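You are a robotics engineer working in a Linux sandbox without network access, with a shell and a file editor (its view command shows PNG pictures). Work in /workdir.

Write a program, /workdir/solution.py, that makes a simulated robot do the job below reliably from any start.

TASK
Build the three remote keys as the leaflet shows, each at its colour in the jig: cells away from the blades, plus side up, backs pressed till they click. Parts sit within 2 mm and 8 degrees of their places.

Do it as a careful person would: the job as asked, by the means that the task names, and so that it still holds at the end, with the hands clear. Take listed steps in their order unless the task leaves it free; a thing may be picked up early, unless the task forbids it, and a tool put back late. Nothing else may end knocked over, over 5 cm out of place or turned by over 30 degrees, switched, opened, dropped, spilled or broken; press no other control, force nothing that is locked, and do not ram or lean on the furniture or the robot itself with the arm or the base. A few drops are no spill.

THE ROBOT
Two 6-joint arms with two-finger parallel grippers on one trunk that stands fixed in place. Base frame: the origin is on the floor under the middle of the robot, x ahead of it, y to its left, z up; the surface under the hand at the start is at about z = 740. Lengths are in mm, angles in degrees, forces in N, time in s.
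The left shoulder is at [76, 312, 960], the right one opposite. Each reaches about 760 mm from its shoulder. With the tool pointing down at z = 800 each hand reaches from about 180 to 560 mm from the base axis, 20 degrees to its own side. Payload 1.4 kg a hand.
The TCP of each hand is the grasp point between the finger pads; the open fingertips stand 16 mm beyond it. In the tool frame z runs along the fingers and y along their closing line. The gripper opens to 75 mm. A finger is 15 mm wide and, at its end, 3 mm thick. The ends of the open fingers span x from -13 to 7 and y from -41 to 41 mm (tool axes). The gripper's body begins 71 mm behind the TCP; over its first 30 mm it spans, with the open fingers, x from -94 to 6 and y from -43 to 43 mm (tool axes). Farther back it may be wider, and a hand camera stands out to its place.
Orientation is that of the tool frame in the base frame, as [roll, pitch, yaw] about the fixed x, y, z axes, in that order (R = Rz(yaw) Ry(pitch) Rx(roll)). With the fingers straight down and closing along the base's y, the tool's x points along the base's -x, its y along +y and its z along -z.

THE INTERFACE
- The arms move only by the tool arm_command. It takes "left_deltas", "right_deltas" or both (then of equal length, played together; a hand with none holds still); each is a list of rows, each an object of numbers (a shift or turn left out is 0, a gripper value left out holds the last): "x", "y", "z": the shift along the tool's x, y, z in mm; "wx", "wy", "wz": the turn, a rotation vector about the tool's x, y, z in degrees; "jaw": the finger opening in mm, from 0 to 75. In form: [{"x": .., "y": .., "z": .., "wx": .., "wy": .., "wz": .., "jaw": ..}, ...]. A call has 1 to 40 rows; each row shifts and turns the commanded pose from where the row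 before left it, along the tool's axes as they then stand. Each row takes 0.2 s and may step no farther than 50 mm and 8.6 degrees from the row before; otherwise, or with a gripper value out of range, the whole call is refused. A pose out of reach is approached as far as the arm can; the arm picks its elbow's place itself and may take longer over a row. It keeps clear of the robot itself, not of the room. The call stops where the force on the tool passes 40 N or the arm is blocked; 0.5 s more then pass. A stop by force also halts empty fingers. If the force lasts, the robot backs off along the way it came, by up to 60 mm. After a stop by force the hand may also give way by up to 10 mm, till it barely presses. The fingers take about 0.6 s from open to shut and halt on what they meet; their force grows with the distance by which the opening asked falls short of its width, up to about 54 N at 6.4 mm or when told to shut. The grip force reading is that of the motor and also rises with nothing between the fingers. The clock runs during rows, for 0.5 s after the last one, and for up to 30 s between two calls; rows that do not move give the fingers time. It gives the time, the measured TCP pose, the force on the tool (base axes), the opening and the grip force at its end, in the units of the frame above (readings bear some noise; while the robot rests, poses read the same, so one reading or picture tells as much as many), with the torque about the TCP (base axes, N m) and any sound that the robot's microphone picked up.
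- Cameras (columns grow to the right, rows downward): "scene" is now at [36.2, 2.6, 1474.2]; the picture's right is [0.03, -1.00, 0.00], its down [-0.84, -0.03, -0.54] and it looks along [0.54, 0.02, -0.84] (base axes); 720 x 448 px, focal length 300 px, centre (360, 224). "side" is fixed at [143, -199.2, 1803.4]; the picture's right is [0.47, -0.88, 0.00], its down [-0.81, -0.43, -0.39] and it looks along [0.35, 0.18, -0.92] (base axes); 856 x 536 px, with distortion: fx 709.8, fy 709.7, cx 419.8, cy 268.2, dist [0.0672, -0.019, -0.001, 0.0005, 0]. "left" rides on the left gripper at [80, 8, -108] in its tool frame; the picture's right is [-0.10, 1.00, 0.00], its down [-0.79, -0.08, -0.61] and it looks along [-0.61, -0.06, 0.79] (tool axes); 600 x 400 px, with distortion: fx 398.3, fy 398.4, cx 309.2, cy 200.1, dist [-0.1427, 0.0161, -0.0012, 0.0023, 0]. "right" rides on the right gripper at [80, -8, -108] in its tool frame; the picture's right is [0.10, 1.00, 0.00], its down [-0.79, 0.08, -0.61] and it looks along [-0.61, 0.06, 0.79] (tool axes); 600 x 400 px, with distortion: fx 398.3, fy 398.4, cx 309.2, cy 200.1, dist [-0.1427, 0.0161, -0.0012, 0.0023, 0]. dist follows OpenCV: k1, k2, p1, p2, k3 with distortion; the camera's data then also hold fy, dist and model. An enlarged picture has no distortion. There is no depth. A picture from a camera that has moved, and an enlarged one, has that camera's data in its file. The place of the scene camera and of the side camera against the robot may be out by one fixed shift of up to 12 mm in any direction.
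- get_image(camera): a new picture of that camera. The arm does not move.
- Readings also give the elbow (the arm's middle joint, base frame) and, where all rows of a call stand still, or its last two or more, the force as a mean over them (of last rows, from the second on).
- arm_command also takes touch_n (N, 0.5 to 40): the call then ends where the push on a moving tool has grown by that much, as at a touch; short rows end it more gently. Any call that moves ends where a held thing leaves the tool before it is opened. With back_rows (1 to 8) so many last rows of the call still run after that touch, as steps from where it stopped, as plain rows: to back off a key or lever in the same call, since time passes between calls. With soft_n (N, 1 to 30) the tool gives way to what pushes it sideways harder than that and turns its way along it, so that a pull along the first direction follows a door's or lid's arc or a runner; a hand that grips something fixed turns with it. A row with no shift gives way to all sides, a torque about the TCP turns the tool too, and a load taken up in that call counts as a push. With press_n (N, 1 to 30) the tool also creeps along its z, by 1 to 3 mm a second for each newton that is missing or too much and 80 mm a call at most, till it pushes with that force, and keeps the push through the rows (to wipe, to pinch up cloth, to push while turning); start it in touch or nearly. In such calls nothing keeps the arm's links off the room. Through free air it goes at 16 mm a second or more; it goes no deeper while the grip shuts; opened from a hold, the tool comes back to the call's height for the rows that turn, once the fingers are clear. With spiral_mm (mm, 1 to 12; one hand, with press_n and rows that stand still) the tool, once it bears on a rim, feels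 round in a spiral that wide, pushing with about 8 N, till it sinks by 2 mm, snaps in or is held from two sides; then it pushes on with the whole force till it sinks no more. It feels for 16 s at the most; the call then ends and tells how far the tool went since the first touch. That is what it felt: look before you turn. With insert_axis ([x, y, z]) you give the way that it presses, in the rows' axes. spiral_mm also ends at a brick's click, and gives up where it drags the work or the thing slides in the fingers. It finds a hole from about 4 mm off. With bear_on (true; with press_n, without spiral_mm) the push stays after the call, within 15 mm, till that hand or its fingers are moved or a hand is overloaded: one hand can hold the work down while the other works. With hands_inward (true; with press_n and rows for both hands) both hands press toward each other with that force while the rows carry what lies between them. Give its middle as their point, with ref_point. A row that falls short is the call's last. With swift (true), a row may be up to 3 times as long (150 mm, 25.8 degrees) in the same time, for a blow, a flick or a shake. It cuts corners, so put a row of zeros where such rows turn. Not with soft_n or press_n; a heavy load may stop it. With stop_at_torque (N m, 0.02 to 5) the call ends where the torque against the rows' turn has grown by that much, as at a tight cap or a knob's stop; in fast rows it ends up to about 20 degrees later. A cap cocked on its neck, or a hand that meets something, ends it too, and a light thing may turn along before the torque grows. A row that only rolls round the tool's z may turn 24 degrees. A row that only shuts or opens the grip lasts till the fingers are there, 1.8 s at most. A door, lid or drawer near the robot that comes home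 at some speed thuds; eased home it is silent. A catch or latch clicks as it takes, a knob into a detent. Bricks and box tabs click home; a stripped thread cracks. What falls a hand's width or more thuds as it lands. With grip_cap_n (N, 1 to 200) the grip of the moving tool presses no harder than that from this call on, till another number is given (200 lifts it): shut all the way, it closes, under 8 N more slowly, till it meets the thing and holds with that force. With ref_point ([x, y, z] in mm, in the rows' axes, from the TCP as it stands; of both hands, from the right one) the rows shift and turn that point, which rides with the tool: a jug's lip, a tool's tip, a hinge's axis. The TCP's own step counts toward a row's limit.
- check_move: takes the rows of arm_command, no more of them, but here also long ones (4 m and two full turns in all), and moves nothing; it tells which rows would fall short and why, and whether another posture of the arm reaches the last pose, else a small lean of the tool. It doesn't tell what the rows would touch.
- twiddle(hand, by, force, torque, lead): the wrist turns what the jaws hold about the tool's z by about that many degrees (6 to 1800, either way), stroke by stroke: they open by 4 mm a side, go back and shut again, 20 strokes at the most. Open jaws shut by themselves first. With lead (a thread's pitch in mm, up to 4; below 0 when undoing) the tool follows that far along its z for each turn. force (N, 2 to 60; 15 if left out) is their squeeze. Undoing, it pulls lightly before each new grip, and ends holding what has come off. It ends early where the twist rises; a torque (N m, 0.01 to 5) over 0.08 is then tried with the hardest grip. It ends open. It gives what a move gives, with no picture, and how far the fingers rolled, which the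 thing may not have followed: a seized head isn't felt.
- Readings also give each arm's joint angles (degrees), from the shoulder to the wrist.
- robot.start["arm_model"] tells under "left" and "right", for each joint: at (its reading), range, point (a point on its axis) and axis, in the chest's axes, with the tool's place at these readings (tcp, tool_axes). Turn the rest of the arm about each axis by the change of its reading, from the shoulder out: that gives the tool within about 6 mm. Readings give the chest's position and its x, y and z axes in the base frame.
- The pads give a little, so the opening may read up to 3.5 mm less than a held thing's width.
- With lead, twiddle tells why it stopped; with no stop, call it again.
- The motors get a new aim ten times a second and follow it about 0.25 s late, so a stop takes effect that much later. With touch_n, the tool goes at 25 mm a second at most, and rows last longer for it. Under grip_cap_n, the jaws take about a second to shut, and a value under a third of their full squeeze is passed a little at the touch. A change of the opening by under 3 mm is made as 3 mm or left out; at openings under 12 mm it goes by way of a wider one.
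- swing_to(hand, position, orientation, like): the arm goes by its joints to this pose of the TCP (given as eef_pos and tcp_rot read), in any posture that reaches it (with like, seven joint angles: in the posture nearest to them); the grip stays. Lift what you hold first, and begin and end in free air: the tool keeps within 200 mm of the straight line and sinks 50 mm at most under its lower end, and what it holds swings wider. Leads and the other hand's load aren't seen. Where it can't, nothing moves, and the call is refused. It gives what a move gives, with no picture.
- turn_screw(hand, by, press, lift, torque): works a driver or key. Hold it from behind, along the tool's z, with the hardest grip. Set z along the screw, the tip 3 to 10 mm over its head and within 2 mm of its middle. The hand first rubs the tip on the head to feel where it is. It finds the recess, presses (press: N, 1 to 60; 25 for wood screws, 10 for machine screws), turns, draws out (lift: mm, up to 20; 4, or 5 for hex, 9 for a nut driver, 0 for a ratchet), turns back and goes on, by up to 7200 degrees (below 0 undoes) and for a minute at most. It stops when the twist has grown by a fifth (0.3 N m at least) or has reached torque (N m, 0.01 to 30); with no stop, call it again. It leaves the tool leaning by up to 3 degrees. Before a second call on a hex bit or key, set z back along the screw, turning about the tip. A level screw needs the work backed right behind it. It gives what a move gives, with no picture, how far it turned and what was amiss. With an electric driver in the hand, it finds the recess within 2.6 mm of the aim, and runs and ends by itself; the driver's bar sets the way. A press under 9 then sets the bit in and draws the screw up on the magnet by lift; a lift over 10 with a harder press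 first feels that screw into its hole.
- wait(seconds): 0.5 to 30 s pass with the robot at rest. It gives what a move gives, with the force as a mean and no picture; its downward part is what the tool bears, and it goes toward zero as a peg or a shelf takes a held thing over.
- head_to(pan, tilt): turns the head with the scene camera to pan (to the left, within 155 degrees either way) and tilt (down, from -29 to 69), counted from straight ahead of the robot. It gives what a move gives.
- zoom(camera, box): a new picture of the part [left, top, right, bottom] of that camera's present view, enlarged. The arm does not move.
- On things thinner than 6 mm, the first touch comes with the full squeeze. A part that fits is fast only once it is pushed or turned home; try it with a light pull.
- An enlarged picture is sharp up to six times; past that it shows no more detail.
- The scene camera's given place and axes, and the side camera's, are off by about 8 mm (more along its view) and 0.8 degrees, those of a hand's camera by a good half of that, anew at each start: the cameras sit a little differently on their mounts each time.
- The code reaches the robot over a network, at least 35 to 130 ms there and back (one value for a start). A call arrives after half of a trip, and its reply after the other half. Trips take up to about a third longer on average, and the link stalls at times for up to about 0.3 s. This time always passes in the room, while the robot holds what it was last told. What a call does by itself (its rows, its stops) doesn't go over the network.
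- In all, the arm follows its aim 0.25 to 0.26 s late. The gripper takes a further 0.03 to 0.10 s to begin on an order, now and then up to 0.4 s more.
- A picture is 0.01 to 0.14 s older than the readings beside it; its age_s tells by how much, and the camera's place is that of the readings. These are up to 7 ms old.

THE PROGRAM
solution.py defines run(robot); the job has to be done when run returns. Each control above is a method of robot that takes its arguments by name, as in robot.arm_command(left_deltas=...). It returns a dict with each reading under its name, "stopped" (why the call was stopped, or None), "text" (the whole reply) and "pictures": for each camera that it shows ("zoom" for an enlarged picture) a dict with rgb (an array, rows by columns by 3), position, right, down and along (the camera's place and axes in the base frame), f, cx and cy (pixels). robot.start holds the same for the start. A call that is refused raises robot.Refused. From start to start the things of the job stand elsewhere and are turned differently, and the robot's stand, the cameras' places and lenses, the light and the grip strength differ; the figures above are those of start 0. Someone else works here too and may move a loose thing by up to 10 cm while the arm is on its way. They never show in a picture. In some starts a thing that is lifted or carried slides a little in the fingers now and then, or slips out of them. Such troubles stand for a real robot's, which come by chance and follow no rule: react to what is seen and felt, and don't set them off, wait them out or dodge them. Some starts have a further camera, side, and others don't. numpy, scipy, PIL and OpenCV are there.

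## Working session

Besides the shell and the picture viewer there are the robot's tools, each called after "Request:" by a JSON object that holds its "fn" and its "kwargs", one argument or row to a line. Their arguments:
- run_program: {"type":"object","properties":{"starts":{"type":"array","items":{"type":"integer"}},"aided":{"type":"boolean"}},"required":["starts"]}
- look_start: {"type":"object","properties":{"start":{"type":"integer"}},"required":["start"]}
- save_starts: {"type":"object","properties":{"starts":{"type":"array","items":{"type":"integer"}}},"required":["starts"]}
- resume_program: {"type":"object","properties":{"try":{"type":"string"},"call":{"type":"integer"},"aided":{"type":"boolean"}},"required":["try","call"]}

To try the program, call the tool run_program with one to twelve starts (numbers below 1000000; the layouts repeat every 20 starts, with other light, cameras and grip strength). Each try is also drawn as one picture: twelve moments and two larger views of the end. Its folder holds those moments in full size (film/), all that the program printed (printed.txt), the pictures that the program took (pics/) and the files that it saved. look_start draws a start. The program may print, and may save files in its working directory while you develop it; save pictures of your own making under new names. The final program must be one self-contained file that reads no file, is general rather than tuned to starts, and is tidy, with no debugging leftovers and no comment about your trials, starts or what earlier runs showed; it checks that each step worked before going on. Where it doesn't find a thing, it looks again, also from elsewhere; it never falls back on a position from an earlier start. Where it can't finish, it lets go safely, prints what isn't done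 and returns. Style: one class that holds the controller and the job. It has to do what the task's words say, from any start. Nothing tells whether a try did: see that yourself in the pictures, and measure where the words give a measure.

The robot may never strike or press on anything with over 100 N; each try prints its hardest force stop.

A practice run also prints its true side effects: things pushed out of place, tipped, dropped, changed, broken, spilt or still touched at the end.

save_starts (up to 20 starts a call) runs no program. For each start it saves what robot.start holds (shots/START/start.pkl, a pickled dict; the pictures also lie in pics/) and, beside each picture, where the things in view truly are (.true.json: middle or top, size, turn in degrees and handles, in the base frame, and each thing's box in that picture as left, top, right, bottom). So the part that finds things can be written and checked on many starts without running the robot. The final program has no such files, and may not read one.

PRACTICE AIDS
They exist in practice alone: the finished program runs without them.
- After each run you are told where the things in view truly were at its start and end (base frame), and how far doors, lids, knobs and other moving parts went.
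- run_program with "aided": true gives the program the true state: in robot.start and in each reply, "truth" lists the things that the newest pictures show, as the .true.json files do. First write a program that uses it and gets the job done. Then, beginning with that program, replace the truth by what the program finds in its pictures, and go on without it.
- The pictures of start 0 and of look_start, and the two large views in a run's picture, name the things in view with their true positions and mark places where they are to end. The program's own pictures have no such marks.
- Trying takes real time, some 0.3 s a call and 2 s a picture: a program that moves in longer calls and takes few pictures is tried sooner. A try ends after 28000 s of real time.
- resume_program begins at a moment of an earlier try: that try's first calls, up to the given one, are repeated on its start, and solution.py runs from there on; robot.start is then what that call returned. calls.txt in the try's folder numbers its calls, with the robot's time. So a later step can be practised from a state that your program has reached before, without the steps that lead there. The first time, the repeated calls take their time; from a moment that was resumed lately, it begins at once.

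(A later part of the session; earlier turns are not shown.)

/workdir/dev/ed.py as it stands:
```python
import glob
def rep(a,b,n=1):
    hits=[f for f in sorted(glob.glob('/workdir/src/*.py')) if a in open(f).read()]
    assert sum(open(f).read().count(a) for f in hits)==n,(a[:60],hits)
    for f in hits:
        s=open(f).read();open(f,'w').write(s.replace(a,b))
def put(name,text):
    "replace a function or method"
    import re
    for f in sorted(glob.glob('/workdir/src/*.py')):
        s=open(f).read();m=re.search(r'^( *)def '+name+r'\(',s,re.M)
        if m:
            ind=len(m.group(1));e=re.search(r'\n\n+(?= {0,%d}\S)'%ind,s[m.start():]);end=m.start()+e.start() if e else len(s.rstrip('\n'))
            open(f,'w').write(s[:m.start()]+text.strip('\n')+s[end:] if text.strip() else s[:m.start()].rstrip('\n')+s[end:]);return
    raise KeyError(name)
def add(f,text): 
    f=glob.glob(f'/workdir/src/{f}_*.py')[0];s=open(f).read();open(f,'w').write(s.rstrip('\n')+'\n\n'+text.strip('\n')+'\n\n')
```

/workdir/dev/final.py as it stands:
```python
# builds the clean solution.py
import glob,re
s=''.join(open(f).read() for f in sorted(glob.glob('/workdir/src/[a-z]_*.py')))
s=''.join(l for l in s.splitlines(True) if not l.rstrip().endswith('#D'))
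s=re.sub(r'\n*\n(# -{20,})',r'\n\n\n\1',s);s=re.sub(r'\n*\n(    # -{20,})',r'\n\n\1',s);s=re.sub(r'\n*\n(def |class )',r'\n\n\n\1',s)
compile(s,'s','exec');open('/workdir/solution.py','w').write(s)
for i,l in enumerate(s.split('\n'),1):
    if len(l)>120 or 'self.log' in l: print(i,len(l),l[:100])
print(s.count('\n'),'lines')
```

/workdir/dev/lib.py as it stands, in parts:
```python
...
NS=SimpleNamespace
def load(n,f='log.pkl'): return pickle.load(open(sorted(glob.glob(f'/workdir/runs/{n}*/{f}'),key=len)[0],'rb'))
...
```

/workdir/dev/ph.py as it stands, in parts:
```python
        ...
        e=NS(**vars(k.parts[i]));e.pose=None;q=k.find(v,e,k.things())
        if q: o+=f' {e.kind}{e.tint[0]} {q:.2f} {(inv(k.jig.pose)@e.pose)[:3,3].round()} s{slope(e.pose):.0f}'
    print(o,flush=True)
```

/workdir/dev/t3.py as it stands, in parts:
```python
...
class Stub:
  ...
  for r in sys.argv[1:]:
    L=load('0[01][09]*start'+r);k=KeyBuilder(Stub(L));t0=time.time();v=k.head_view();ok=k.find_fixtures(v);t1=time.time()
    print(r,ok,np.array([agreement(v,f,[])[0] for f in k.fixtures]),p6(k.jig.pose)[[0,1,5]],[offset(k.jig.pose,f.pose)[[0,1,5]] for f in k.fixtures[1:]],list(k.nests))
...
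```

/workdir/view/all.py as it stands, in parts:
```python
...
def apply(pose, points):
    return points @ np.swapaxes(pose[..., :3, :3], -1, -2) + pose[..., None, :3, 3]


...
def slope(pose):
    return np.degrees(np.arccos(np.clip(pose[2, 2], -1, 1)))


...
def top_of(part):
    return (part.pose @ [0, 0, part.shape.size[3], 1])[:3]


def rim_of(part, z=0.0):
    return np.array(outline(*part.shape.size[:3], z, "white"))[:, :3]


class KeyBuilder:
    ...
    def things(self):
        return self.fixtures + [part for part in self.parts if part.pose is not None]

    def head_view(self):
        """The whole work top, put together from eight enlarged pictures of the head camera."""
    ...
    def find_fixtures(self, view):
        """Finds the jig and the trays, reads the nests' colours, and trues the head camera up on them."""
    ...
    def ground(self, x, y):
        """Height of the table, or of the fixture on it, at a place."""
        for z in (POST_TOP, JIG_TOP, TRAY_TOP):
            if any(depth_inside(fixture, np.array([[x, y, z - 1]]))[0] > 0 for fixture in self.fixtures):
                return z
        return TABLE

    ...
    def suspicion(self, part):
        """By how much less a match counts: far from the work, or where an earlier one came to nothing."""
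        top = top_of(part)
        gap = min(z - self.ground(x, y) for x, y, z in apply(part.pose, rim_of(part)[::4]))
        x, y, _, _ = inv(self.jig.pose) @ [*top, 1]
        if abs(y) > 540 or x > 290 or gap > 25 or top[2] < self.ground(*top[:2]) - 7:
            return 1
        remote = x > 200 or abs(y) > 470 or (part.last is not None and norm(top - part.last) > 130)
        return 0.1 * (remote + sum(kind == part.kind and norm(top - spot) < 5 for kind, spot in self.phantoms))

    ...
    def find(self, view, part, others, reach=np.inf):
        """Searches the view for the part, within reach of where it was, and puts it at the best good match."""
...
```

```bash
cd /workdir/dev && export OMP_NUM_THREADS=1 && cat > ph2.py <<'EOF'
from t3 import *
import numpy as np
def susp(self,part):
    top = top_of(part)
    gap = min(z - self.ground(x, y) for x, y, z in apply(part.pose, rim_of(part)[::4]))
    x, y, _, _ = inv(self.jig.pose) @ [*top, 1]
    if abs(y) > 540 or x > 290 or gap > 25 or top[2] < self.ground(*top[:2]) - 7:
        return 1
    return 0.1*((x>200 or abs(y)>470) and part.kind=='cell')
KeyBuilder.suspicion=susp
for r in sys.argv[1:]:
    try: L=load('0[01][09]*start'+r)
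    except Exception as e: print(r,'none');continue
    k=KeyBuilder(Stub(L));v=k.head_view();k.find_fixtures(v)
    Q=[k.find(v,p,k.things()) for p in k.parts];o=f'{r} real min {min(Q[:9]):.2f} maxx {max((inv(k.jig.pose)@p.pose)[0,3] for p in k.parts if p.pose is not None):.0f}'
    for i in (0,1,2,3,6,7,8):
        e=NS(**vars(k.parts[i]));e.pose=None;q=k.find(v,e,k.things())
        if q: o+=f' {e.kind}{e.tint[0]} {q:.2f} {(inv(k.jig.pose)@e.pose)[:3,3].round()} s{slope(e.pose):.0f}'
    print(o,flush=True)
EOF
(timeout 550 python3 ph2.py 0 1 2 3 4 5 6 7 8 9 > /tmp/a.txt 2>&1 &) ; timeout 550 python3 ph2.py 10 11 12 13 14 15 16 17 18 19 > /tmp/b.txt 2>&1; sleep 10; cat /tmp/a.txt /tmp/b.txt
```

```text
0 none
1 real min 0.87 maxx 201
2 none
3 real min 0.91 maxx 168
4 none
5 real min 0.92 maxx 103
6 real min 0.91 maxx 211
10 real min 0.87 maxx 201
11 real min 0.70 maxx 229
12 real min 0.86 maxx 187
13 none
14 none
15 none
16 none
17 none
18 none
19 real min 0.91 maxx 172
```

```bash
cd /workdir/dev && sleep 20; cat /tmp/a.txt; python3 - <<'EOF'
from ed import *
rep('''        remote = x > 200 or abs(y) > 470 or (part.last is not None and norm(top - part.last) > 130)
''','''        remote = (x > (200 if part.kind == "cell" else 250) or abs(y) > 470
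                  or (part.last is not None and norm(top - part.last) > 130))
''')
EOF
cd /workdir; python3 dev/final.py; cat src/a_geometry.py src/b_models.py
```

```text
0 none
1 real min 0.87 maxx 201
2 none
3 real min 0.91 maxx 168
4 none
5 real min 0.92 maxx 103
6 real min 0.91 maxx 211
7 real min 0.87 maxx 135
8 none
9 none
1745 lines
"""Builds three remote keys in their jig: shells, boards, cells, then backs pressed till they click.

Everything is located by fitting edge models of the parts to the pictures. The head camera gives the
layout; the hand cameras give the exact places, the hold on a part, and the error of the arm's own
readings. Units are mm, degrees and N; poses are 4x4 matrices.
"""
from itertools import chain, product
from types import SimpleNamespace

import cv2
import numpy as np
from numpy.linalg import inv, norm
from scipy.spatial import ConvexHull
from scipy.spatial.transform import Rotation

# ---------------------------------------------------------------- poses and the arm

MIRROR = {"right": 1, "left": -1}
JOINT_RANGE = np.array([[-148, 173], [-88, 118], [2, 175], [-88, 88], [2, 178], [-118, 118]])


def frame(x=0.0, y=0.0, z=0.0, roll=0.0, pitch=0.0, yaw=0.0):
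    angles = np.radians([roll, pitch, yaw])
    (cr, cp, cy), (sr, sp, sy) = np.cos(angles), np.sin(angles)
    return np.array([[cy * cp, cy * sp * sr - sy * cr, cy * sp * cr + sy * sr, x],
                     [sy * cp, sy * sp * sr + cy * cr, sy * sp * cr - cy * sr, y],
                     [-sp, cp * sr, cp * cr, z],
                     [0, 0, 0, 1]])


def twist(vector):
    """Pose (or poses) from a shift and a rotation vector."""
    vector = np.asarray(vector, float)
    pose = np.tile(np.eye(4), vector.shape[:-1] + (1, 1))
    pose[..., :3, :3] = Rotation.from_rotvec(vector[..., 3:], degrees=True).as_matrix()
    pose[..., :3, 3] = vector[..., :3]
    return pose


def offset(a, b):
    """Shift and rotation vector that lead from pose a to pose b, in the axes of a."""
    step = inv(a) @ b
    return np.r_[step[:3, 3], Rotation.from_matrix(step[:3, :3]).as_rotvec(degrees=True)]


def apply(pose, points):
    return points @ np.swapaxes(pose[..., :3, :3], -1, -2) + pose[..., None, :3, 3]


def heading(pose):
    return np.degrees(np.arctan2(pose[1, 0] - pose[0, 1], pose[0, 0] + pose[1, 1]))


def slope(pose):
    return np.degrees(np.arccos(np.clip(pose[2, 2], -1, 1)))


def forward(hand, q):
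    """Pose of the TCP at the six joint angles q."""
    m = MIRROR[hand]
    return (frame(60, -300 * m, 960, yaw=m * q[0]) @ frame(20, pitch=q[1]) @ frame(z=264, pitch=q[2])
            @ frame(-60, 0, 245, pitch=q[3]) @ frame(z=74, roll=m * q[4])
            @ frame(roll=-90 * m, pitch=q[5]) @ frame(44, 0, 166.3))


def inverse(hand, pose):
    """Joint angles for a pose of the TCP, or None where it is out of reach."""
    m = MIRROR[hand]
    wrist = (pose @ [-44, 0, -166.3, 1])[:3] - [60, -300 * m, 960]
    swing = np.degrees(np.arctan2(wrist[1], wrist[0]))
    local = frame(yaw=-swing) @ pose
    pitch = np.degrees(np.arctan2(local[0, 2], local[2, 2])) % 360
    side = np.degrees(np.arccos(np.clip(m * local[1, 2], -1, 1)))
    rest = frame(roll=m * side, pitch=pitch).T @ local @ frame(roll=90 * m)
    out = norm(wrist[:2]) - 20 - 74 * np.sin(np.radians(pitch))
    up = wrist[2] - 74 * np.cos(np.radians(pitch))
    upper, lower = 264, np.hypot(60, 245)
    cosine = (out ** 2 + up ** 2 - upper ** 2 - lower ** 2) / (2 * upper * lower)
    if abs(cosine) > 0.997:
        return None
    bend = np.arccos(cosine)
    shoulder = np.degrees(np.arctan2(out, up) - np.arctan2(lower * np.sin(bend), upper + lower * cosine))
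    elbow = np.degrees(bend + np.arctan2(60, 245))
    q = np.array([m * swing, shoulder, elbow, pitch - shoulder - elbow, side,
                  np.degrees(np.arctan2(rest[0, 2], rest[0, 0]))])
    return q if np.all((q > JOINT_RANGE[:, 0] + 2) & (q < JOINT_RANGE[:, 1] - 2)) else None


def jacobian(hand, q):
    """Shift and turn of the tool, in its own axes, for one degree of each joint."""
    pose = forward(hand, q)
    return np.array([offset(pose, forward(hand, q + 0.01 * e)) / 0.01 for e in np.eye(6)]).T


def bearing(hand, place):
    return np.degrees(np.arctan2(place[1] + 300 * MIRROR[hand], place[0] - 60))


def pointing_down(x, y, z, yaw=0.0, tilt=0.0):
    """A tool pose; with a tilt the fingers lean forward, about their closing line."""
    return frame(x, y, z, pitch=180 - tilt, yaw=yaw)


# ---------------------------------------------------------------- shapes
# A part's frame lies in the middle of its underside, with x toward the blade. A shape is a set of
# edge samples (point, tangent, colour step, visibility rule), a set of convex solids, its size (length,
# width, corner radius, height), some spots on its face that show its colour, and a spot to touch it at.

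TABLE, TRAY_TOP, JIG_TOP, POST_TOP = 740.0, 746.0, 752.0, 755.0
NEST_PITCH, DOT_X, HOLDER_X, CELL_POST_X, POST_ROWS = 75.0, -52.0, -15.0, 65.8, (-64, 0, 64)
SHELL_FLOOR, SHELL_RIM, BOARD_TOP, HOLDER_RIM, CELL_TOP, BACK_LIP, BACK_TOP = 3.0, 8.0, 3.4, 7.0, 3.2, 1.8, 9.0
LEFT_POSTS = ((-54, 53.4, 21.4, 0), (CELL_POST_X, 11.7, 11.7, 5.85))  # x, length, width, corner radius
RIGHT_POSTS = ((-45, 46, 14, 0), (45, 53.4, 21.4, 0))
COLOURS = ("red", "white", "blue")
TINT = {"red": (1, -0.5, -0.5), "blue": (-0.7, -0.3, 1), "white": (1, 1, 1), "green": (-0.4, 1, -0.6),
        "gold": (0.9, 0.3, -0.6), "black": (-0.3, -1, -0.3), "holder": (0.6, -1, 0.4),
        "jig": (1, -0.2, -0.2), "tray": (0.3, -1, -1)}
ALWAYS, FAR_SIDE, NEAR_SIDE = 0, -1, 1


def edge(point, tangent, tint, rule=ALWAYS, either=False):
    """One sample. Its tint grows toward the left of the tangent, or either way."""
    return np.r_[point, tangent / norm(tangent), TINT[tint] / norm(TINT[tint]), rule, either]


def outline(length, width, radius, z, tint, at=(0, 0), rule=ALWAYS, hole=False, either=False, step=3.5):
    """Samples round a level rectangle with rounded corners."""
    samples = []
    for k, (a, b) in enumerate(((length, width), (width, length)) * 2):
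        side = frame(*at, z, yaw=90 * k)
        straight, bends = int((b - 2 * radius) / step), int(np.ceil(1.57 * radius / step))
        spots = [frame(a / 2, (b - 2 * radius) * ((i + 0.5) / straight - 0.5)) for i in range(straight)]
        spots += [frame(a / 2 - radius, b / 2 - radius, yaw=90 * (i + 0.5) / bends) @ frame(radius)
                  for i in range(bends)]
        for spot in spots:
            spot = side @ spot
            samples.append(edge(spot[:3, 3], spot[:3, 1] * (-1 if hole else 1), tint, rule, either))
    return samples


def circle(radius, z, tint, **options):
    return outline(2 * radius, 2 * radius, radius, z, tint, **{"step": 2.5, **options})


def prism(length, width, radius, bottom, top, at=(0, 0), yaw=0.0):
    """The ten bounding planes of an upright block with rounded corners."""
    angle = np.radians(np.arange(0, 360, 45))
    c, s = np.cos(angle), np.sin(angle)
    reach = (length / 2 - radius) * abs(c) + (width / 2 - radius) * abs(s) + radius
    planes = np.r_[np.c_[c, s, 0 * c, -reach], [[0, 0, 1, -top], [0, 0, -1, bottom]]]
    return planes @ inv(frame(*at, yaw=yaw))


def shape(edges, solids, size=None, face=(), touch=None):
    return SimpleNamespace(edges=np.array(edges), solids=np.array(solids), size=size,
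                           face=[spot[:3] for spot in face], touch=touch)


def plate(length, width, thickness, tint, x=0.0):
    edges = outline(length, width, 0, -0.5, tint, (x, 0), FAR_SIDE, step=9)
    for a in (1, -1):
        for b in (1, -1):
            edges += circle(3.5, 1.1, "white", at=(x + a * (length / 2 - 6.4), b * (width / 2 - 6.4)), step=3)
    return edges, [prism(length, width, 0, -thickness, -0.5, (x, 0))]


def jig_shape(colours):
    edges, solids = plate(141, 235, JIG_TOP - TABLE, "jig", 7)
    for y, colour in zip((NEST_PITCH, 0, -NEST_PITCH), colours):
        edges += circle(8, 0, colour or "white", at=(DOT_X, y), either=not colour)
        bars = [(15.4, 3.8, a * 26.3, b * 22.1) for a in (1, -1) for b in (1, -1)]
        bars += [(3.8, 15.2, 37.1, 16.3), (3.8, 15.2, 37.1, -16.3), (3.8, 47.9, -37.1, 0)]
        for length, width, a, b in bars:
            edges += outline(length, width, 0, 3.1, "white", (a, y + b), step=5)
            solids.append(prism(length, width, 0, 0, 3.1, (a, y + b)))
    return shape(edges, solids)


def tray_shape(posts):
    edges, solids = plate(189, 189, TRAY_TOP - TABLE, "tray")
    solids += [prism(length, width, radius, 0, POST_TOP - TRAY_TOP, (x, y))
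               for x, length, width, radius in posts for y in POST_ROWS]
    return shape(edges, solids)


def shell_shape(colour):
    edges = (outline(68.2, 38.2, 7.4, SHELL_RIM, colour, rule=FAR_SIDE)
             + outline(68.2, 38.2, 7.4, 0.9, colour, rule=NEAR_SIDE)
             + outline(68.2, 38.2, 7.4, SHELL_RIM, "white", rule=NEAR_SIDE)
             + outline(61.9, 31.9, 4.3, SHELL_RIM, "white", hole=True)
             + outline(38.3, 8.2, 0, 5.2, "white", (54.9, 0), either=True, step=9))
    for x in (-16, 0, 16):
        edges += outline(10.5, 18.5, 0, SHELL_FLOOR, colour, (x, 0), hole=True, step=5)
    solids = [prism(68, 38, 7.4, 0.9, SHELL_FLOOR - 0.2), prism(40, 8, 0, 3, 5.2, (54, 0))]
    for sign in (1, -1):
        solids += [prism(58, 3, 0, 1, SHELL_RIM, (0, 17.5 * sign)), prism(3, 28, 0, 1, SHELL_RIM, (32.5 * sign, 0))]
    return shape(edges, solids, (68, 38, 7.4, SHELL_RIM), outline(65, 35, 6, SHELL_RIM, colour), (8, 0, SHELL_FLOOR))


def board_shape():
    at = (HOLDER_X, 0)
    edges = (outline(60.6, 30.6, 4.4, BOARD_TOP, "green", rule=FAR_SIDE, step=4.5)
             + outline(60.6, 30.6, 4.4, 2.2, "green", rule=NEAR_SIDE, step=4.5)
             + outline(12, 10.9, 5.45, BOARD_TOP, "gold", (-14, 0), step=2)
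             + outline(9, 3.2, 0, 4.7, "white", (9.2, 9.5), step=1.5)
             + outline(1.8, 21.7, 0, BOARD_TOP, "gold", (26, 0), step=1.8)
             + outline(10, 10, 0, 4.6, "holder", (16, 0), FAR_SIDE)
             + outline(10, 10, 0, BOARD_TOP, "holder", (16, 0), NEAR_SIDE))
    for radius, hole in ((12.4, False), (10.5, True)):
        edges += circle(radius, HOLDER_RIM, "holder", at=at, rule=FAR_SIDE, hole=hole, step=7)
        edges += circle(radius, BOARD_TOP, "holder", at=at, rule=NEAR_SIDE, hole=hole, step=7)
    solids = [prism(60.6, 30.6, 4.4, 2.2, BOARD_TOP)]
    for yaw in range(0, 360, 45):
        solids.append(prism(1.9, 8, 0, 2.2, HOLDER_RIM, (frame(*at, yaw=yaw) @ frame(11.4))[:2, 3], yaw))
    face = outline(21, 26, 0, BOARD_TOP, "green", (13, 0))
    return shape(edges, solids, (60.6, 30.6, 4.4, HOLDER_RIM), face, (2, 0, BOARD_TOP))


def cell_shape(radius, dim=False):
    """A cell mirrors its surroundings: it is bright, but under the hand it may be dim."""
    edges = circle(radius, CELL_TOP, "white", step=1.6, either=dim)
    if dim:
        edges += circle(10, 0.2, "white", rule=NEAR_SIDE, either=True)
    face = circle(7, CELL_TOP, "white") + circle(3.5, CELL_TOP, "white")
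    return shape(edges, [prism(19, 19, 9.5, 0, CELL_TOP)], (20, 20, 10, CELL_TOP), face, (0, 0, CELL_TOP))


def blade_shape():
    edges = outline(38.3, 8.2, 0, 5.2, "white", (54.9, 0), either=True, step=2)
    return shape(edges, [prism(68, 38, 7.4, 0.9, SHELL_RIM)])


def back_shape(colour):
    edges = (outline(68.2, 38.15, 7.4, BACK_TOP - 1, colour, rule=FAR_SIDE)
             + outline(68.2, 38.15, 7.4, BACK_LIP, colour, rule=NEAR_SIDE)
             + outline(68.2, 38.15, 7.4, BACK_TOP - 1, "white", rule=NEAR_SIDE, step=6)
             + outline(65.5, 35.45, 6.05, BACK_TOP, "white", rule=NEAR_SIDE, step=7))
    face = outline(50, 20, 0, BACK_TOP, colour)
    solids = [prism(68, 38, 7.4, BACK_LIP, BACK_TOP - 1)]
    return shape(edges, solids, (68, 38, 7.4, BACK_TOP), face, (0, 0, BACK_TOP))


def key_shape(colour):
    """A shell with its back on."""
    top = SHELL_RIM - BACK_LIP + BACK_TOP
    edges = (outline(68.2, 38.15, 7.4, top - 1, colour, rule=FAR_SIDE)
             + outline(68.2, 38.2, 7.4, 0.9, colour, rule=NEAR_SIDE)
             + outline(38.3, 8.2, 0, 5.2, "white", (54.9, 0), either=True, step=6))
    solids = [prism(68, 38, 7.4, 0.9, top - 1), prism(40, 8, 0, 3, 5.2, (54, 0))]
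    return shape(edges, solids, (68, 38, 7.4, top), outline(50, 20, 0, top, colour), (0, 0, top))


def hull(corners):
    """The bounding planes of some points, repeated to a common number."""
    return np.resize(np.unique(ConvexHull(corners).equations.round(6), axis=0), (10, 4))


FINGER_OUTLINE = np.array([[-30.3, 0.87, -12], [-17.35, 0, 2], [-5.2, 0.05, 16], [5.2, 0.1, 16],
                           [5.8, 2.7, 16.2], [5.9, 7.53, -11.4], [6.3, 19.25, -40]])
FINGER_SECTIONS = ((16, -5.2, 2.7), (-11.4, -30, 7.6), (-66, -72, 31))  # z, rear x, thickness
FINGER_ROOM = ((16, -5, 2.7), (9, -12, 4), (0, -20, 5.5), (-10, -33, 8), (-24, -46, 13), (-40, -62, 19))
HAND_ROOM = ((97, -95, 28), (110, -115, 28), (-96, -60, 84))  # x, z and half width of the camera's and the body's edges


def gripper_shape(opening):
    """Both fingers and the gripper's body, in the tool's frame."""
    edges, solids = [], [prism(104, 150, 0, -101, -61, (-42, 0))]
    for sign in (1, -1):
        for piece in (FINGER_SECTIONS[:2], FINGER_SECTIONS[1:]):
            solids.append(hull([(x, sign * (opening / 2 + y), z) for z, rear, thickness in piece
                                for x in (5.8, rear) for y in (0, thickness)]))
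        line = (FINGER_OUTLINE + [0, opening / 2, 0]) * [1, sign, 1]
        for a, b in zip(line, line[1:]):
            edges += [edge(a + t * (b - a), (a - b) * sign, "black") for t in np.linspace(0.2, 0.8, 5)]
    return shape(edges, solids)


def depth_inside(thing, points):
    """How deep each point lies in the thing's solids; below 0 it is outside by about that much."""
    local = np.c_[apply(inv(thing.pose), points), np.ones(len(points))]
    return -(thing.shape.solids @ local.T).max(1).min(0)


BLADE = blade_shape()
PLUS_UP, DIM_PLUS_UP = cell_shape(10), cell_shape(10, dim=True)
MINUS_UP, DIM_MINUS_UP = cell_shape(9.6), cell_shape(9.6, dim=True)


def dim_shape(part):
    return DIM_PLUS_UP if part.shape is PLUS_UP else DIM_MINUS_UP if part.shape is MINUS_UP else part.shape
```

```bash
cd /workdir; cat src/c_vision.py src/z_run.py
```

```text
# ---------------------------------------------------------------- fitting shapes to pictures

def camera_pose(picture):
    u, _, v = np.linalg.svd(np.array([picture["right"], picture["down"], picture["along"]]).T)
    pose = frame(*picture["position"])
    pose[:3, :3] = u @ v
    return pose


def make_view(picture, camera, gains):
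    image = cv2.GaussianBlur(np.asarray(picture["rgb"], np.float32), (0, 0), 0.7) * np.float32(gains)
    return SimpleNamespace(image=image, camera=camera, gradients={}, dist=picture.get("dist"),
                           focal=np.float32([picture["f"], picture.get("fy", picture["f"])]),
                           centre=np.float32([picture["cx"], picture["cy"]]) - 0.5,
                           size=np.array(image.shape[1::-1]))


def project(view, points):
    """Pixels of points that are given in the camera's frame."""
    flat = np.clip(points[..., :2] / np.maximum(points[..., 2:], 1), -1.3, 1.3)
    if view.dist is not None:
        k1, k2, p1, p2, k3 = view.dist
        x, y = flat[..., 0], flat[..., 1]
        r = x * x + y * y
        radial = 1 + r * (k1 + r * (k2 + r * k3))
        flat = np.stack([x * radial + 2 * p1 * x * y + p2 * (r + 2 * x * x),
                         y * radial + 2 * p2 * x * y + p1 * (r + 2 * y * y)], -1)
    return flat * view.focal + view.centre


def project_edges(view, pose, edges):
    """Pixels and outward normals of the samples, at a pose (or poses) in the camera's frame."""
    pixels = project(view, apply(pose, edges[:, :3]))
    along = project(view, apply(pose, edges[:, :3] + edges[:, 3:6])) - pixels
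    along /= np.sqrt(along[..., :1] ** 2 + along[..., 1:] ** 2) + 1e-6
    return pixels, np.stack([-along[..., 1], along[..., 0]], -1)


def sample(view, pixels):
    pixels = pixels.astype(np.float32)
    return cv2.remap(view.image, pixels[..., 0], pixels[..., 1], cv2.INTER_LINEAR, borderMode=cv2.BORDER_REPLICATE)


def facing(edges, eye):
    """Which samples their rule lets be seen from the eye (or eyes), given in the shape's frame."""
    ray = eye[..., None, :] - edges[:, :3]
    cosine = (ray[..., 0] * edges[:, 4] - ray[..., 1] * edges[:, 3]) / norm(ray, axis=-1)
    return (edges[:, 9] == ALWAYS) | (edges[:, 9] * (cosine - 0.05) > 0.05)


def openness(view, pose):
    """Cosine of the angle between a pose's z and the line to the camera."""
    ray = view.camera[:3, 3] - pose[..., :3, 3]
    return (ray * pose[..., :3, 2]).sum(-1) / norm(ray, axis=-1)


def hides(thing, eye, points, margin):
    """Which points the thing, grown by the margin, hides from the eye."""
    back = inv(thing.pose)
    a = (thing.shape.solids @ (back @ np.r_[eye, 1]) - margin)[..., None].astype(np.float32)
    b = (thing.shape.solids @ np.c_[apply(back, points), np.ones(len(points))].T - margin).astype(np.float32)
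    t = a / np.where(a == b, np.float32(1e-6), a - b)
    enter, leave = np.where(a >= b, t, 0).max(1), np.where(a < b, t, 1).min(1)
    return (np.maximum(enter, 0) < np.minimum(leave, 1)).any(0)


def overlaps(view, point, things):
    """Whether a point falls on one of the things in the picture."""
    eye = view.camera[:3, 3]
    return any(hides(thing, eye, [2 * point - eye], 1)[0] for thing in things)


def seen_edges(view, thing, others):
    """The samples of a thing that should show in the view."""
    eye, edges = view.camera[:3, 3], thing.shape.edges
    pixels = project(view, apply(inv(view.camera) @ thing.pose, edges[:, :3]))
    edges = edges[facing(edges, (inv(thing.pose) @ view.camera)[:3, 3])
                  & np.all((pixels > 3) & (pixels < view.size - 4), 1)]
    for other in others:
        if len(edges) and other is not thing:
            edges = edges[~hides(other, eye, apply(thing.pose, edges[:, :3]), 0.1)]
    return edges[~hides(thing, eye, apply(thing.pose, edges[:, :3]), -0.7)]


def colours_at(view, pose, points, others):
    """The colours of those points of a thing that are in sight."""
    points = apply(pose, np.array(points, float))
    for other in others:
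        points = points[~hides(other, view.camera[:3, 3], points, 0.1)] if len(points) else points
    pixels = project(view, apply(inv(view.camera), points))
    pixels = pixels[np.all((pixels > 0) & (pixels < view.size - 1), 1)]
    return sample(view, pixels[None])[0] if len(pixels) else np.zeros((0, 3))


def has_colour(view, part, others):
    """Whether most of the part's face shows its colour. White is any grey; a steep cell mirrors any colour."""
    red, green, blue = colours_at(view, part.pose, part.shape.face, others).T + 4
    hits = {"red": red > 1.4 * green, "blue": (blue > 1.35 * red) & (blue > 1.15 * green),
            "green": (green > 1.12 * red) & (green > 1.05 * blue),
            "white": np.max([red, green, blue], 0) < 1.25 * np.min([red, green, blue], 0)}[part.tint]
    return hits.sum() >= 0.55 * len(hits) or (part.kind == "cell" and slope(part.pose) > 25)


def stands_out(view, part, others):
    """Whether a white part or a cell is brighter than what is round it, unlike a patch of some grey thing."""
    ring = np.array(outline(*np.add(part.shape.size[:3], [10, 10, 5]), 3, "white"))[:, :3]
    face = colours_at(view, part.pose, part.shape.face, others).mean(1)
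    ring = colours_at(view, part.pose, ring, []).mean(1)
    return min(len(face), len(ring)) > 3 and np.percentile(face, 65) > 1.12 * np.percentile(ring, 65)


def ink(view, cell):
    """How strongly thin dark strokes stand out on the cell's face."""
    x, y = np.meshgrid(*[np.arange(-10, 10, 0.1)] * 2)
    face = sample(view, project(view, apply(inv(view.camera) @ cell.pose, np.stack([x, y, 0 * x + CELL_TOP], -1))))
    face = np.where(np.hypot(x, y) < 8, cv2.GaussianBlur(face.mean(2), (0, 0), 2), 0)
    plain = cv2.morphologyEx(face, cv2.MORPH_CLOSE, cv2.getStructuringElement(cv2.MORPH_ELLIPSE, (21, 21)))
    return np.percentile(((plain - face) / (plain + 20))[np.hypot(x, y) < 7], 95)


def edge_gaps(view, pixels, normals, edges, reach):
    """Way in pixels from each sample to the picture's best edge along its normal, and that edge's step."""
    ways = np.arange(-reach - 1, reach + 1.01, 0.5)
    line = pixels[:, None] + ways[:, None] * normals[:, None]
    along = (normals[:, ::-1] * [1, -1])[:, None]
    colours = np.mean([sample(view, line + k * along) for k in (-1.5, 0, 1.5)], 0)
    changes, ways = colours[:, :-2] - colours[:, 2:], ways[1:-1]
    steps = np.where(edges[:, 10:] > 0, norm(changes, axis=2) - 1, (changes * edges[:, None, 6:9]).sum(2))
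    before, peak, after = steps[:, :-2], steps[:, 1:-1], steps[:, 2:]
    merit = np.where((peak >= before) & (peak >= after), np.sqrt(np.maximum(peak - 2, 0)), 0)
    merit *= np.exp(-0.7 * (ways[1:-1] / reach) ** 2)
    best = np.arange(len(pixels)), merit.argmax(1)
    bend = np.minimum(before[best] - 2 * peak[best] + after[best], -1e-6)
    gaps = ways[1:-1][best[1]] + 0.25 * np.clip((before[best] - after[best]) / bend, -1, 1)
    return gaps, np.where(merit[best] > 0, peak[best], 0)


def agreement(view, thing, others, tolerance=0.8):
    """Share of the thing's samples that lie on an edge of the picture, and how many are in sight."""
    edges = seen_edges(view, thing, others)
    if len(edges) < 10:
        return 0.0, len(edges)
    gaps, steps = edge_gaps(view, *project_edges(view, inv(view.camera) @ thing.pose, edges), edges, 2)
    return float(np.mean(np.minimum(steps / 4, 1) / (1 + (gaps / tolerance) ** 4))), len(edges)


def refine(view, things, spreads, others, anchor=None, camera_spread=None, reaches=(6, 4, 3, 2, 2)):
    """Moves the things, and the camera about the anchor pose, onto the picture's edges.

    A spread is a square root of the covariance that is allowed. Returns the information that the
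    picture gave about the anchor.
    """
    anchor = view.camera if anchor is None else anchor
    mount = inv(anchor) @ view.camera
    roots = [np.zeros((6, 6)) if camera_spread is None else camera_spread] + [np.diag(s) for s in spreads]
    starts, state = [thing.pose for thing in things], np.zeros((len(roots), 6))

    def rates(slopes, points, pose):
        local = slopes @ pose[:3, :3]
        return np.c_[local, np.radians(np.cross(apply(inv(pose), points), local))]

    for turn, reach in enumerate(reaches):
        if turn in (0, 2):
            seen = [seen_edges(view, thing, others) for thing in things]
        rows, gaps, trust = [np.zeros((0, state.size))], [[]], [[]]
        for i, (thing, edges) in enumerate(zip(things, seen), 1):
            if len(edges):
                pose = inv(view.camera) @ thing.pose
                points, (pixels, normals) = apply(pose, edges[:, :3]), project_edges(view, pose, edges)
                slopes = np.stack([((project(view, points + 0.1 * e) - pixels) * normals).sum(1) / 0.1
                                   for e in np.eye(3)], 1)
                block = np.zeros((len(edges), state.size))
                block[:, :6] = -rates(slopes, points, inv(mount)) @ roots[0]
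                block[:, 6 * i:6 * i + 6] = rates(slopes, points, pose) @ roots[i]
                gap, step = edge_gaps(view, pixels, normals, edges, reach)
                rows.append(block)
                gaps.append(gap)
                trust.append(np.minimum(step / 10, 1))
        rows, gaps, trust = np.concatenate(rows), np.concatenate(gaps), np.concatenate(trust)
        change = np.zeros(state.size)
        for scale in (0.6 * reach, 0.35 * reach, 0.2 * reach):
            weighted = rows.T * (trust / (1 + ((gaps - rows @ change) / scale) ** 2))
            normal = weighted @ rows + np.eye(state.size)
            change = np.linalg.solve(normal, weighted @ gaps - state.ravel())
        state += change.reshape(-1, 6)
        view.camera = anchor @ twist(roots[0] @ state[0]) @ mount
        for thing, start, root, value in zip(things, starts, roots[1:], state[1:]):
            thing.pose = start @ twist(root @ value)
    unit = np.linalg.pinv(roots[0])
    return unit.T @ (inv(inv(normal)[:6, :6]) - np.eye(6)) @ unit


def is_gone(view, part, things):
    """Whether the part's place is in sight, and the part is not there."""
    trial, others = SimpleNamespace(**vars(part)), [thing for thing in things if thing is not part]
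    refine(view, [trial], [FLAT], others)
    share, count = agreement(view, trial, others)
    return count > 10 + 0.08 * len(part.shape.edges) and (share < 0.4 or not has_colour(view, trial, others))


def is_hollow(view, back, others):
    """Whether what has a back's outline shows the inside of a shell."""
    shell = SimpleNamespace(shape=shell_shape(back.tint), pose=back.pose)
    refine(view, [shell], [FREE], others)
    return agreement(view, shell, others)[0] > 0.75


def blade_vote(view, shell, others):
    """Above 0 where the picture shows the blade at the shell's front end, below 0 where at its rear end."""
    ends = [agreement(view, SimpleNamespace(shape=BLADE, pose=shell.pose @ frame(yaw=yaw)), others, 1.5)
            for yaw in (0, 180)]
    return np.subtract(*[(share - 0.5) * count * (share > 0) for share, count in ends])


def gradient_map(view, level):
    """Colour gradients of the picture, made smaller by the given factor."""
    if level not in view.gradients:
        image = cv2.resize(view.image, None, fx=1 / level, fy=1 / level, interpolation=cv2.INTER_AREA)
        image = cv2.GaussianBlur(image, (0, 0), 1.0)
        pair = np.stack([cv2.Sobel(image, -1, 1, 0), cv2.Sobel(image, -1, 0, 1)], 2) / 8
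        view.gradients[level] = np.pad(pair, ((1, 1), (1, 1), (0, 0), (0, 0)))
    return view.gradients[level]


def best_guesses(view, edges, poses, level, count, samples=60):
    """Indices of the few different poses (in the camera's frame) at which the edges match best."""
    edges = edges[np.unique(np.linspace(0, len(edges) - 1, samples).astype(int))].astype(np.float32)
    gradients, scores = gradient_map(view, level), []
    for batch in np.array_split(poses.astype(np.float32), len(poses) // 1000 + 1):
        pixels, normals = project_edges(view, batch, edges)
        cells = np.clip((pixels + 0.5) / level + 1, 0, np.array(gradients.shape[1::-1]) - 1).astype(int)
        rise = np.einsum("nmdc,mc->nmd", gradients[cells[..., 1], cells[..., 0]], edges[:, 6:9])
        match = -(rise * normals).sum(2) / np.sqrt((rise ** 2).sum(2) + 4)
        match = np.where(edges[:, 10] > 0, abs(match), np.maximum(match, -0.5)) ** 3
        shown = facing(edges, inv(batch)[:, :3, 3])
        scores.append((match * shown).sum(1) / np.maximum(shown.sum(1), 1))
    order = np.argsort(-np.concatenate(scores))[:40 * count]
    pixels, chosen = project(view, apply(poses[order], edges[:, :3])), []
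    for i in range(len(order)):
        if len(chosen) < count and all(abs(pixels[i] - pixels[k]).max() > 2 * level for k in chosen):
            chosen.append(i)
    return order[chosen]


def match(view, thing, others, poses, spread, level, count=5, merit=None):
    """Puts the thing at the best fit that begins at one of the poses, and returns its agreement."""
    results = []
    for i in best_guesses(view, thing.shape.edges, inv(view.camera) @ poses, level, count):
        thing.pose = poses[i]
        refine(view, [thing], [spread], others, reaches=(3 * level, 2 * level, level + 2, 3, 2, 2))
        share = agreement(view, thing, others)[0]
        results.append((share + (merit(thing) if merit else 0), share, thing.pose))
    _, share, thing.pose = max(results, key=lambda result: result[0])
    return share


def blobs(view, tint, size, count, region, z):
    """Places in a region, at height z, where a patch of about that size stands out most by the tint."""
    x, y = np.meshgrid(np.arange(240, 840, 2.0), np.arange(-720, 620, 2.0))
    points = np.stack([x, y, 0 * x + z], -1)
    pixels = project(view, apply(inv(view.camera), points))
    inside = (np.all((pixels > 0) & (pixels < view.size - 1), -1) & region(points)).astype(np.float32)
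    values = sample(view, pixels) @ np.float32(TINT[tint] / norm(TINT[tint]))

    def mean(width):
        return cv2.GaussianBlur(values * inside, (0, 0), width) / (cv2.GaussianBlur(inside, (0, 0), width) + 1e-6)

    contrast = (mean(size / 6) - mean(size / 2.5)) * inside
    peaks = (contrast == cv2.dilate(contrast, np.ones((9, 9)))) & (contrast > 2)
    return points[peaks][np.argsort(-contrast[peaks])[:count]]



def run(robot):
    KeyBuilder(robot).build()
```

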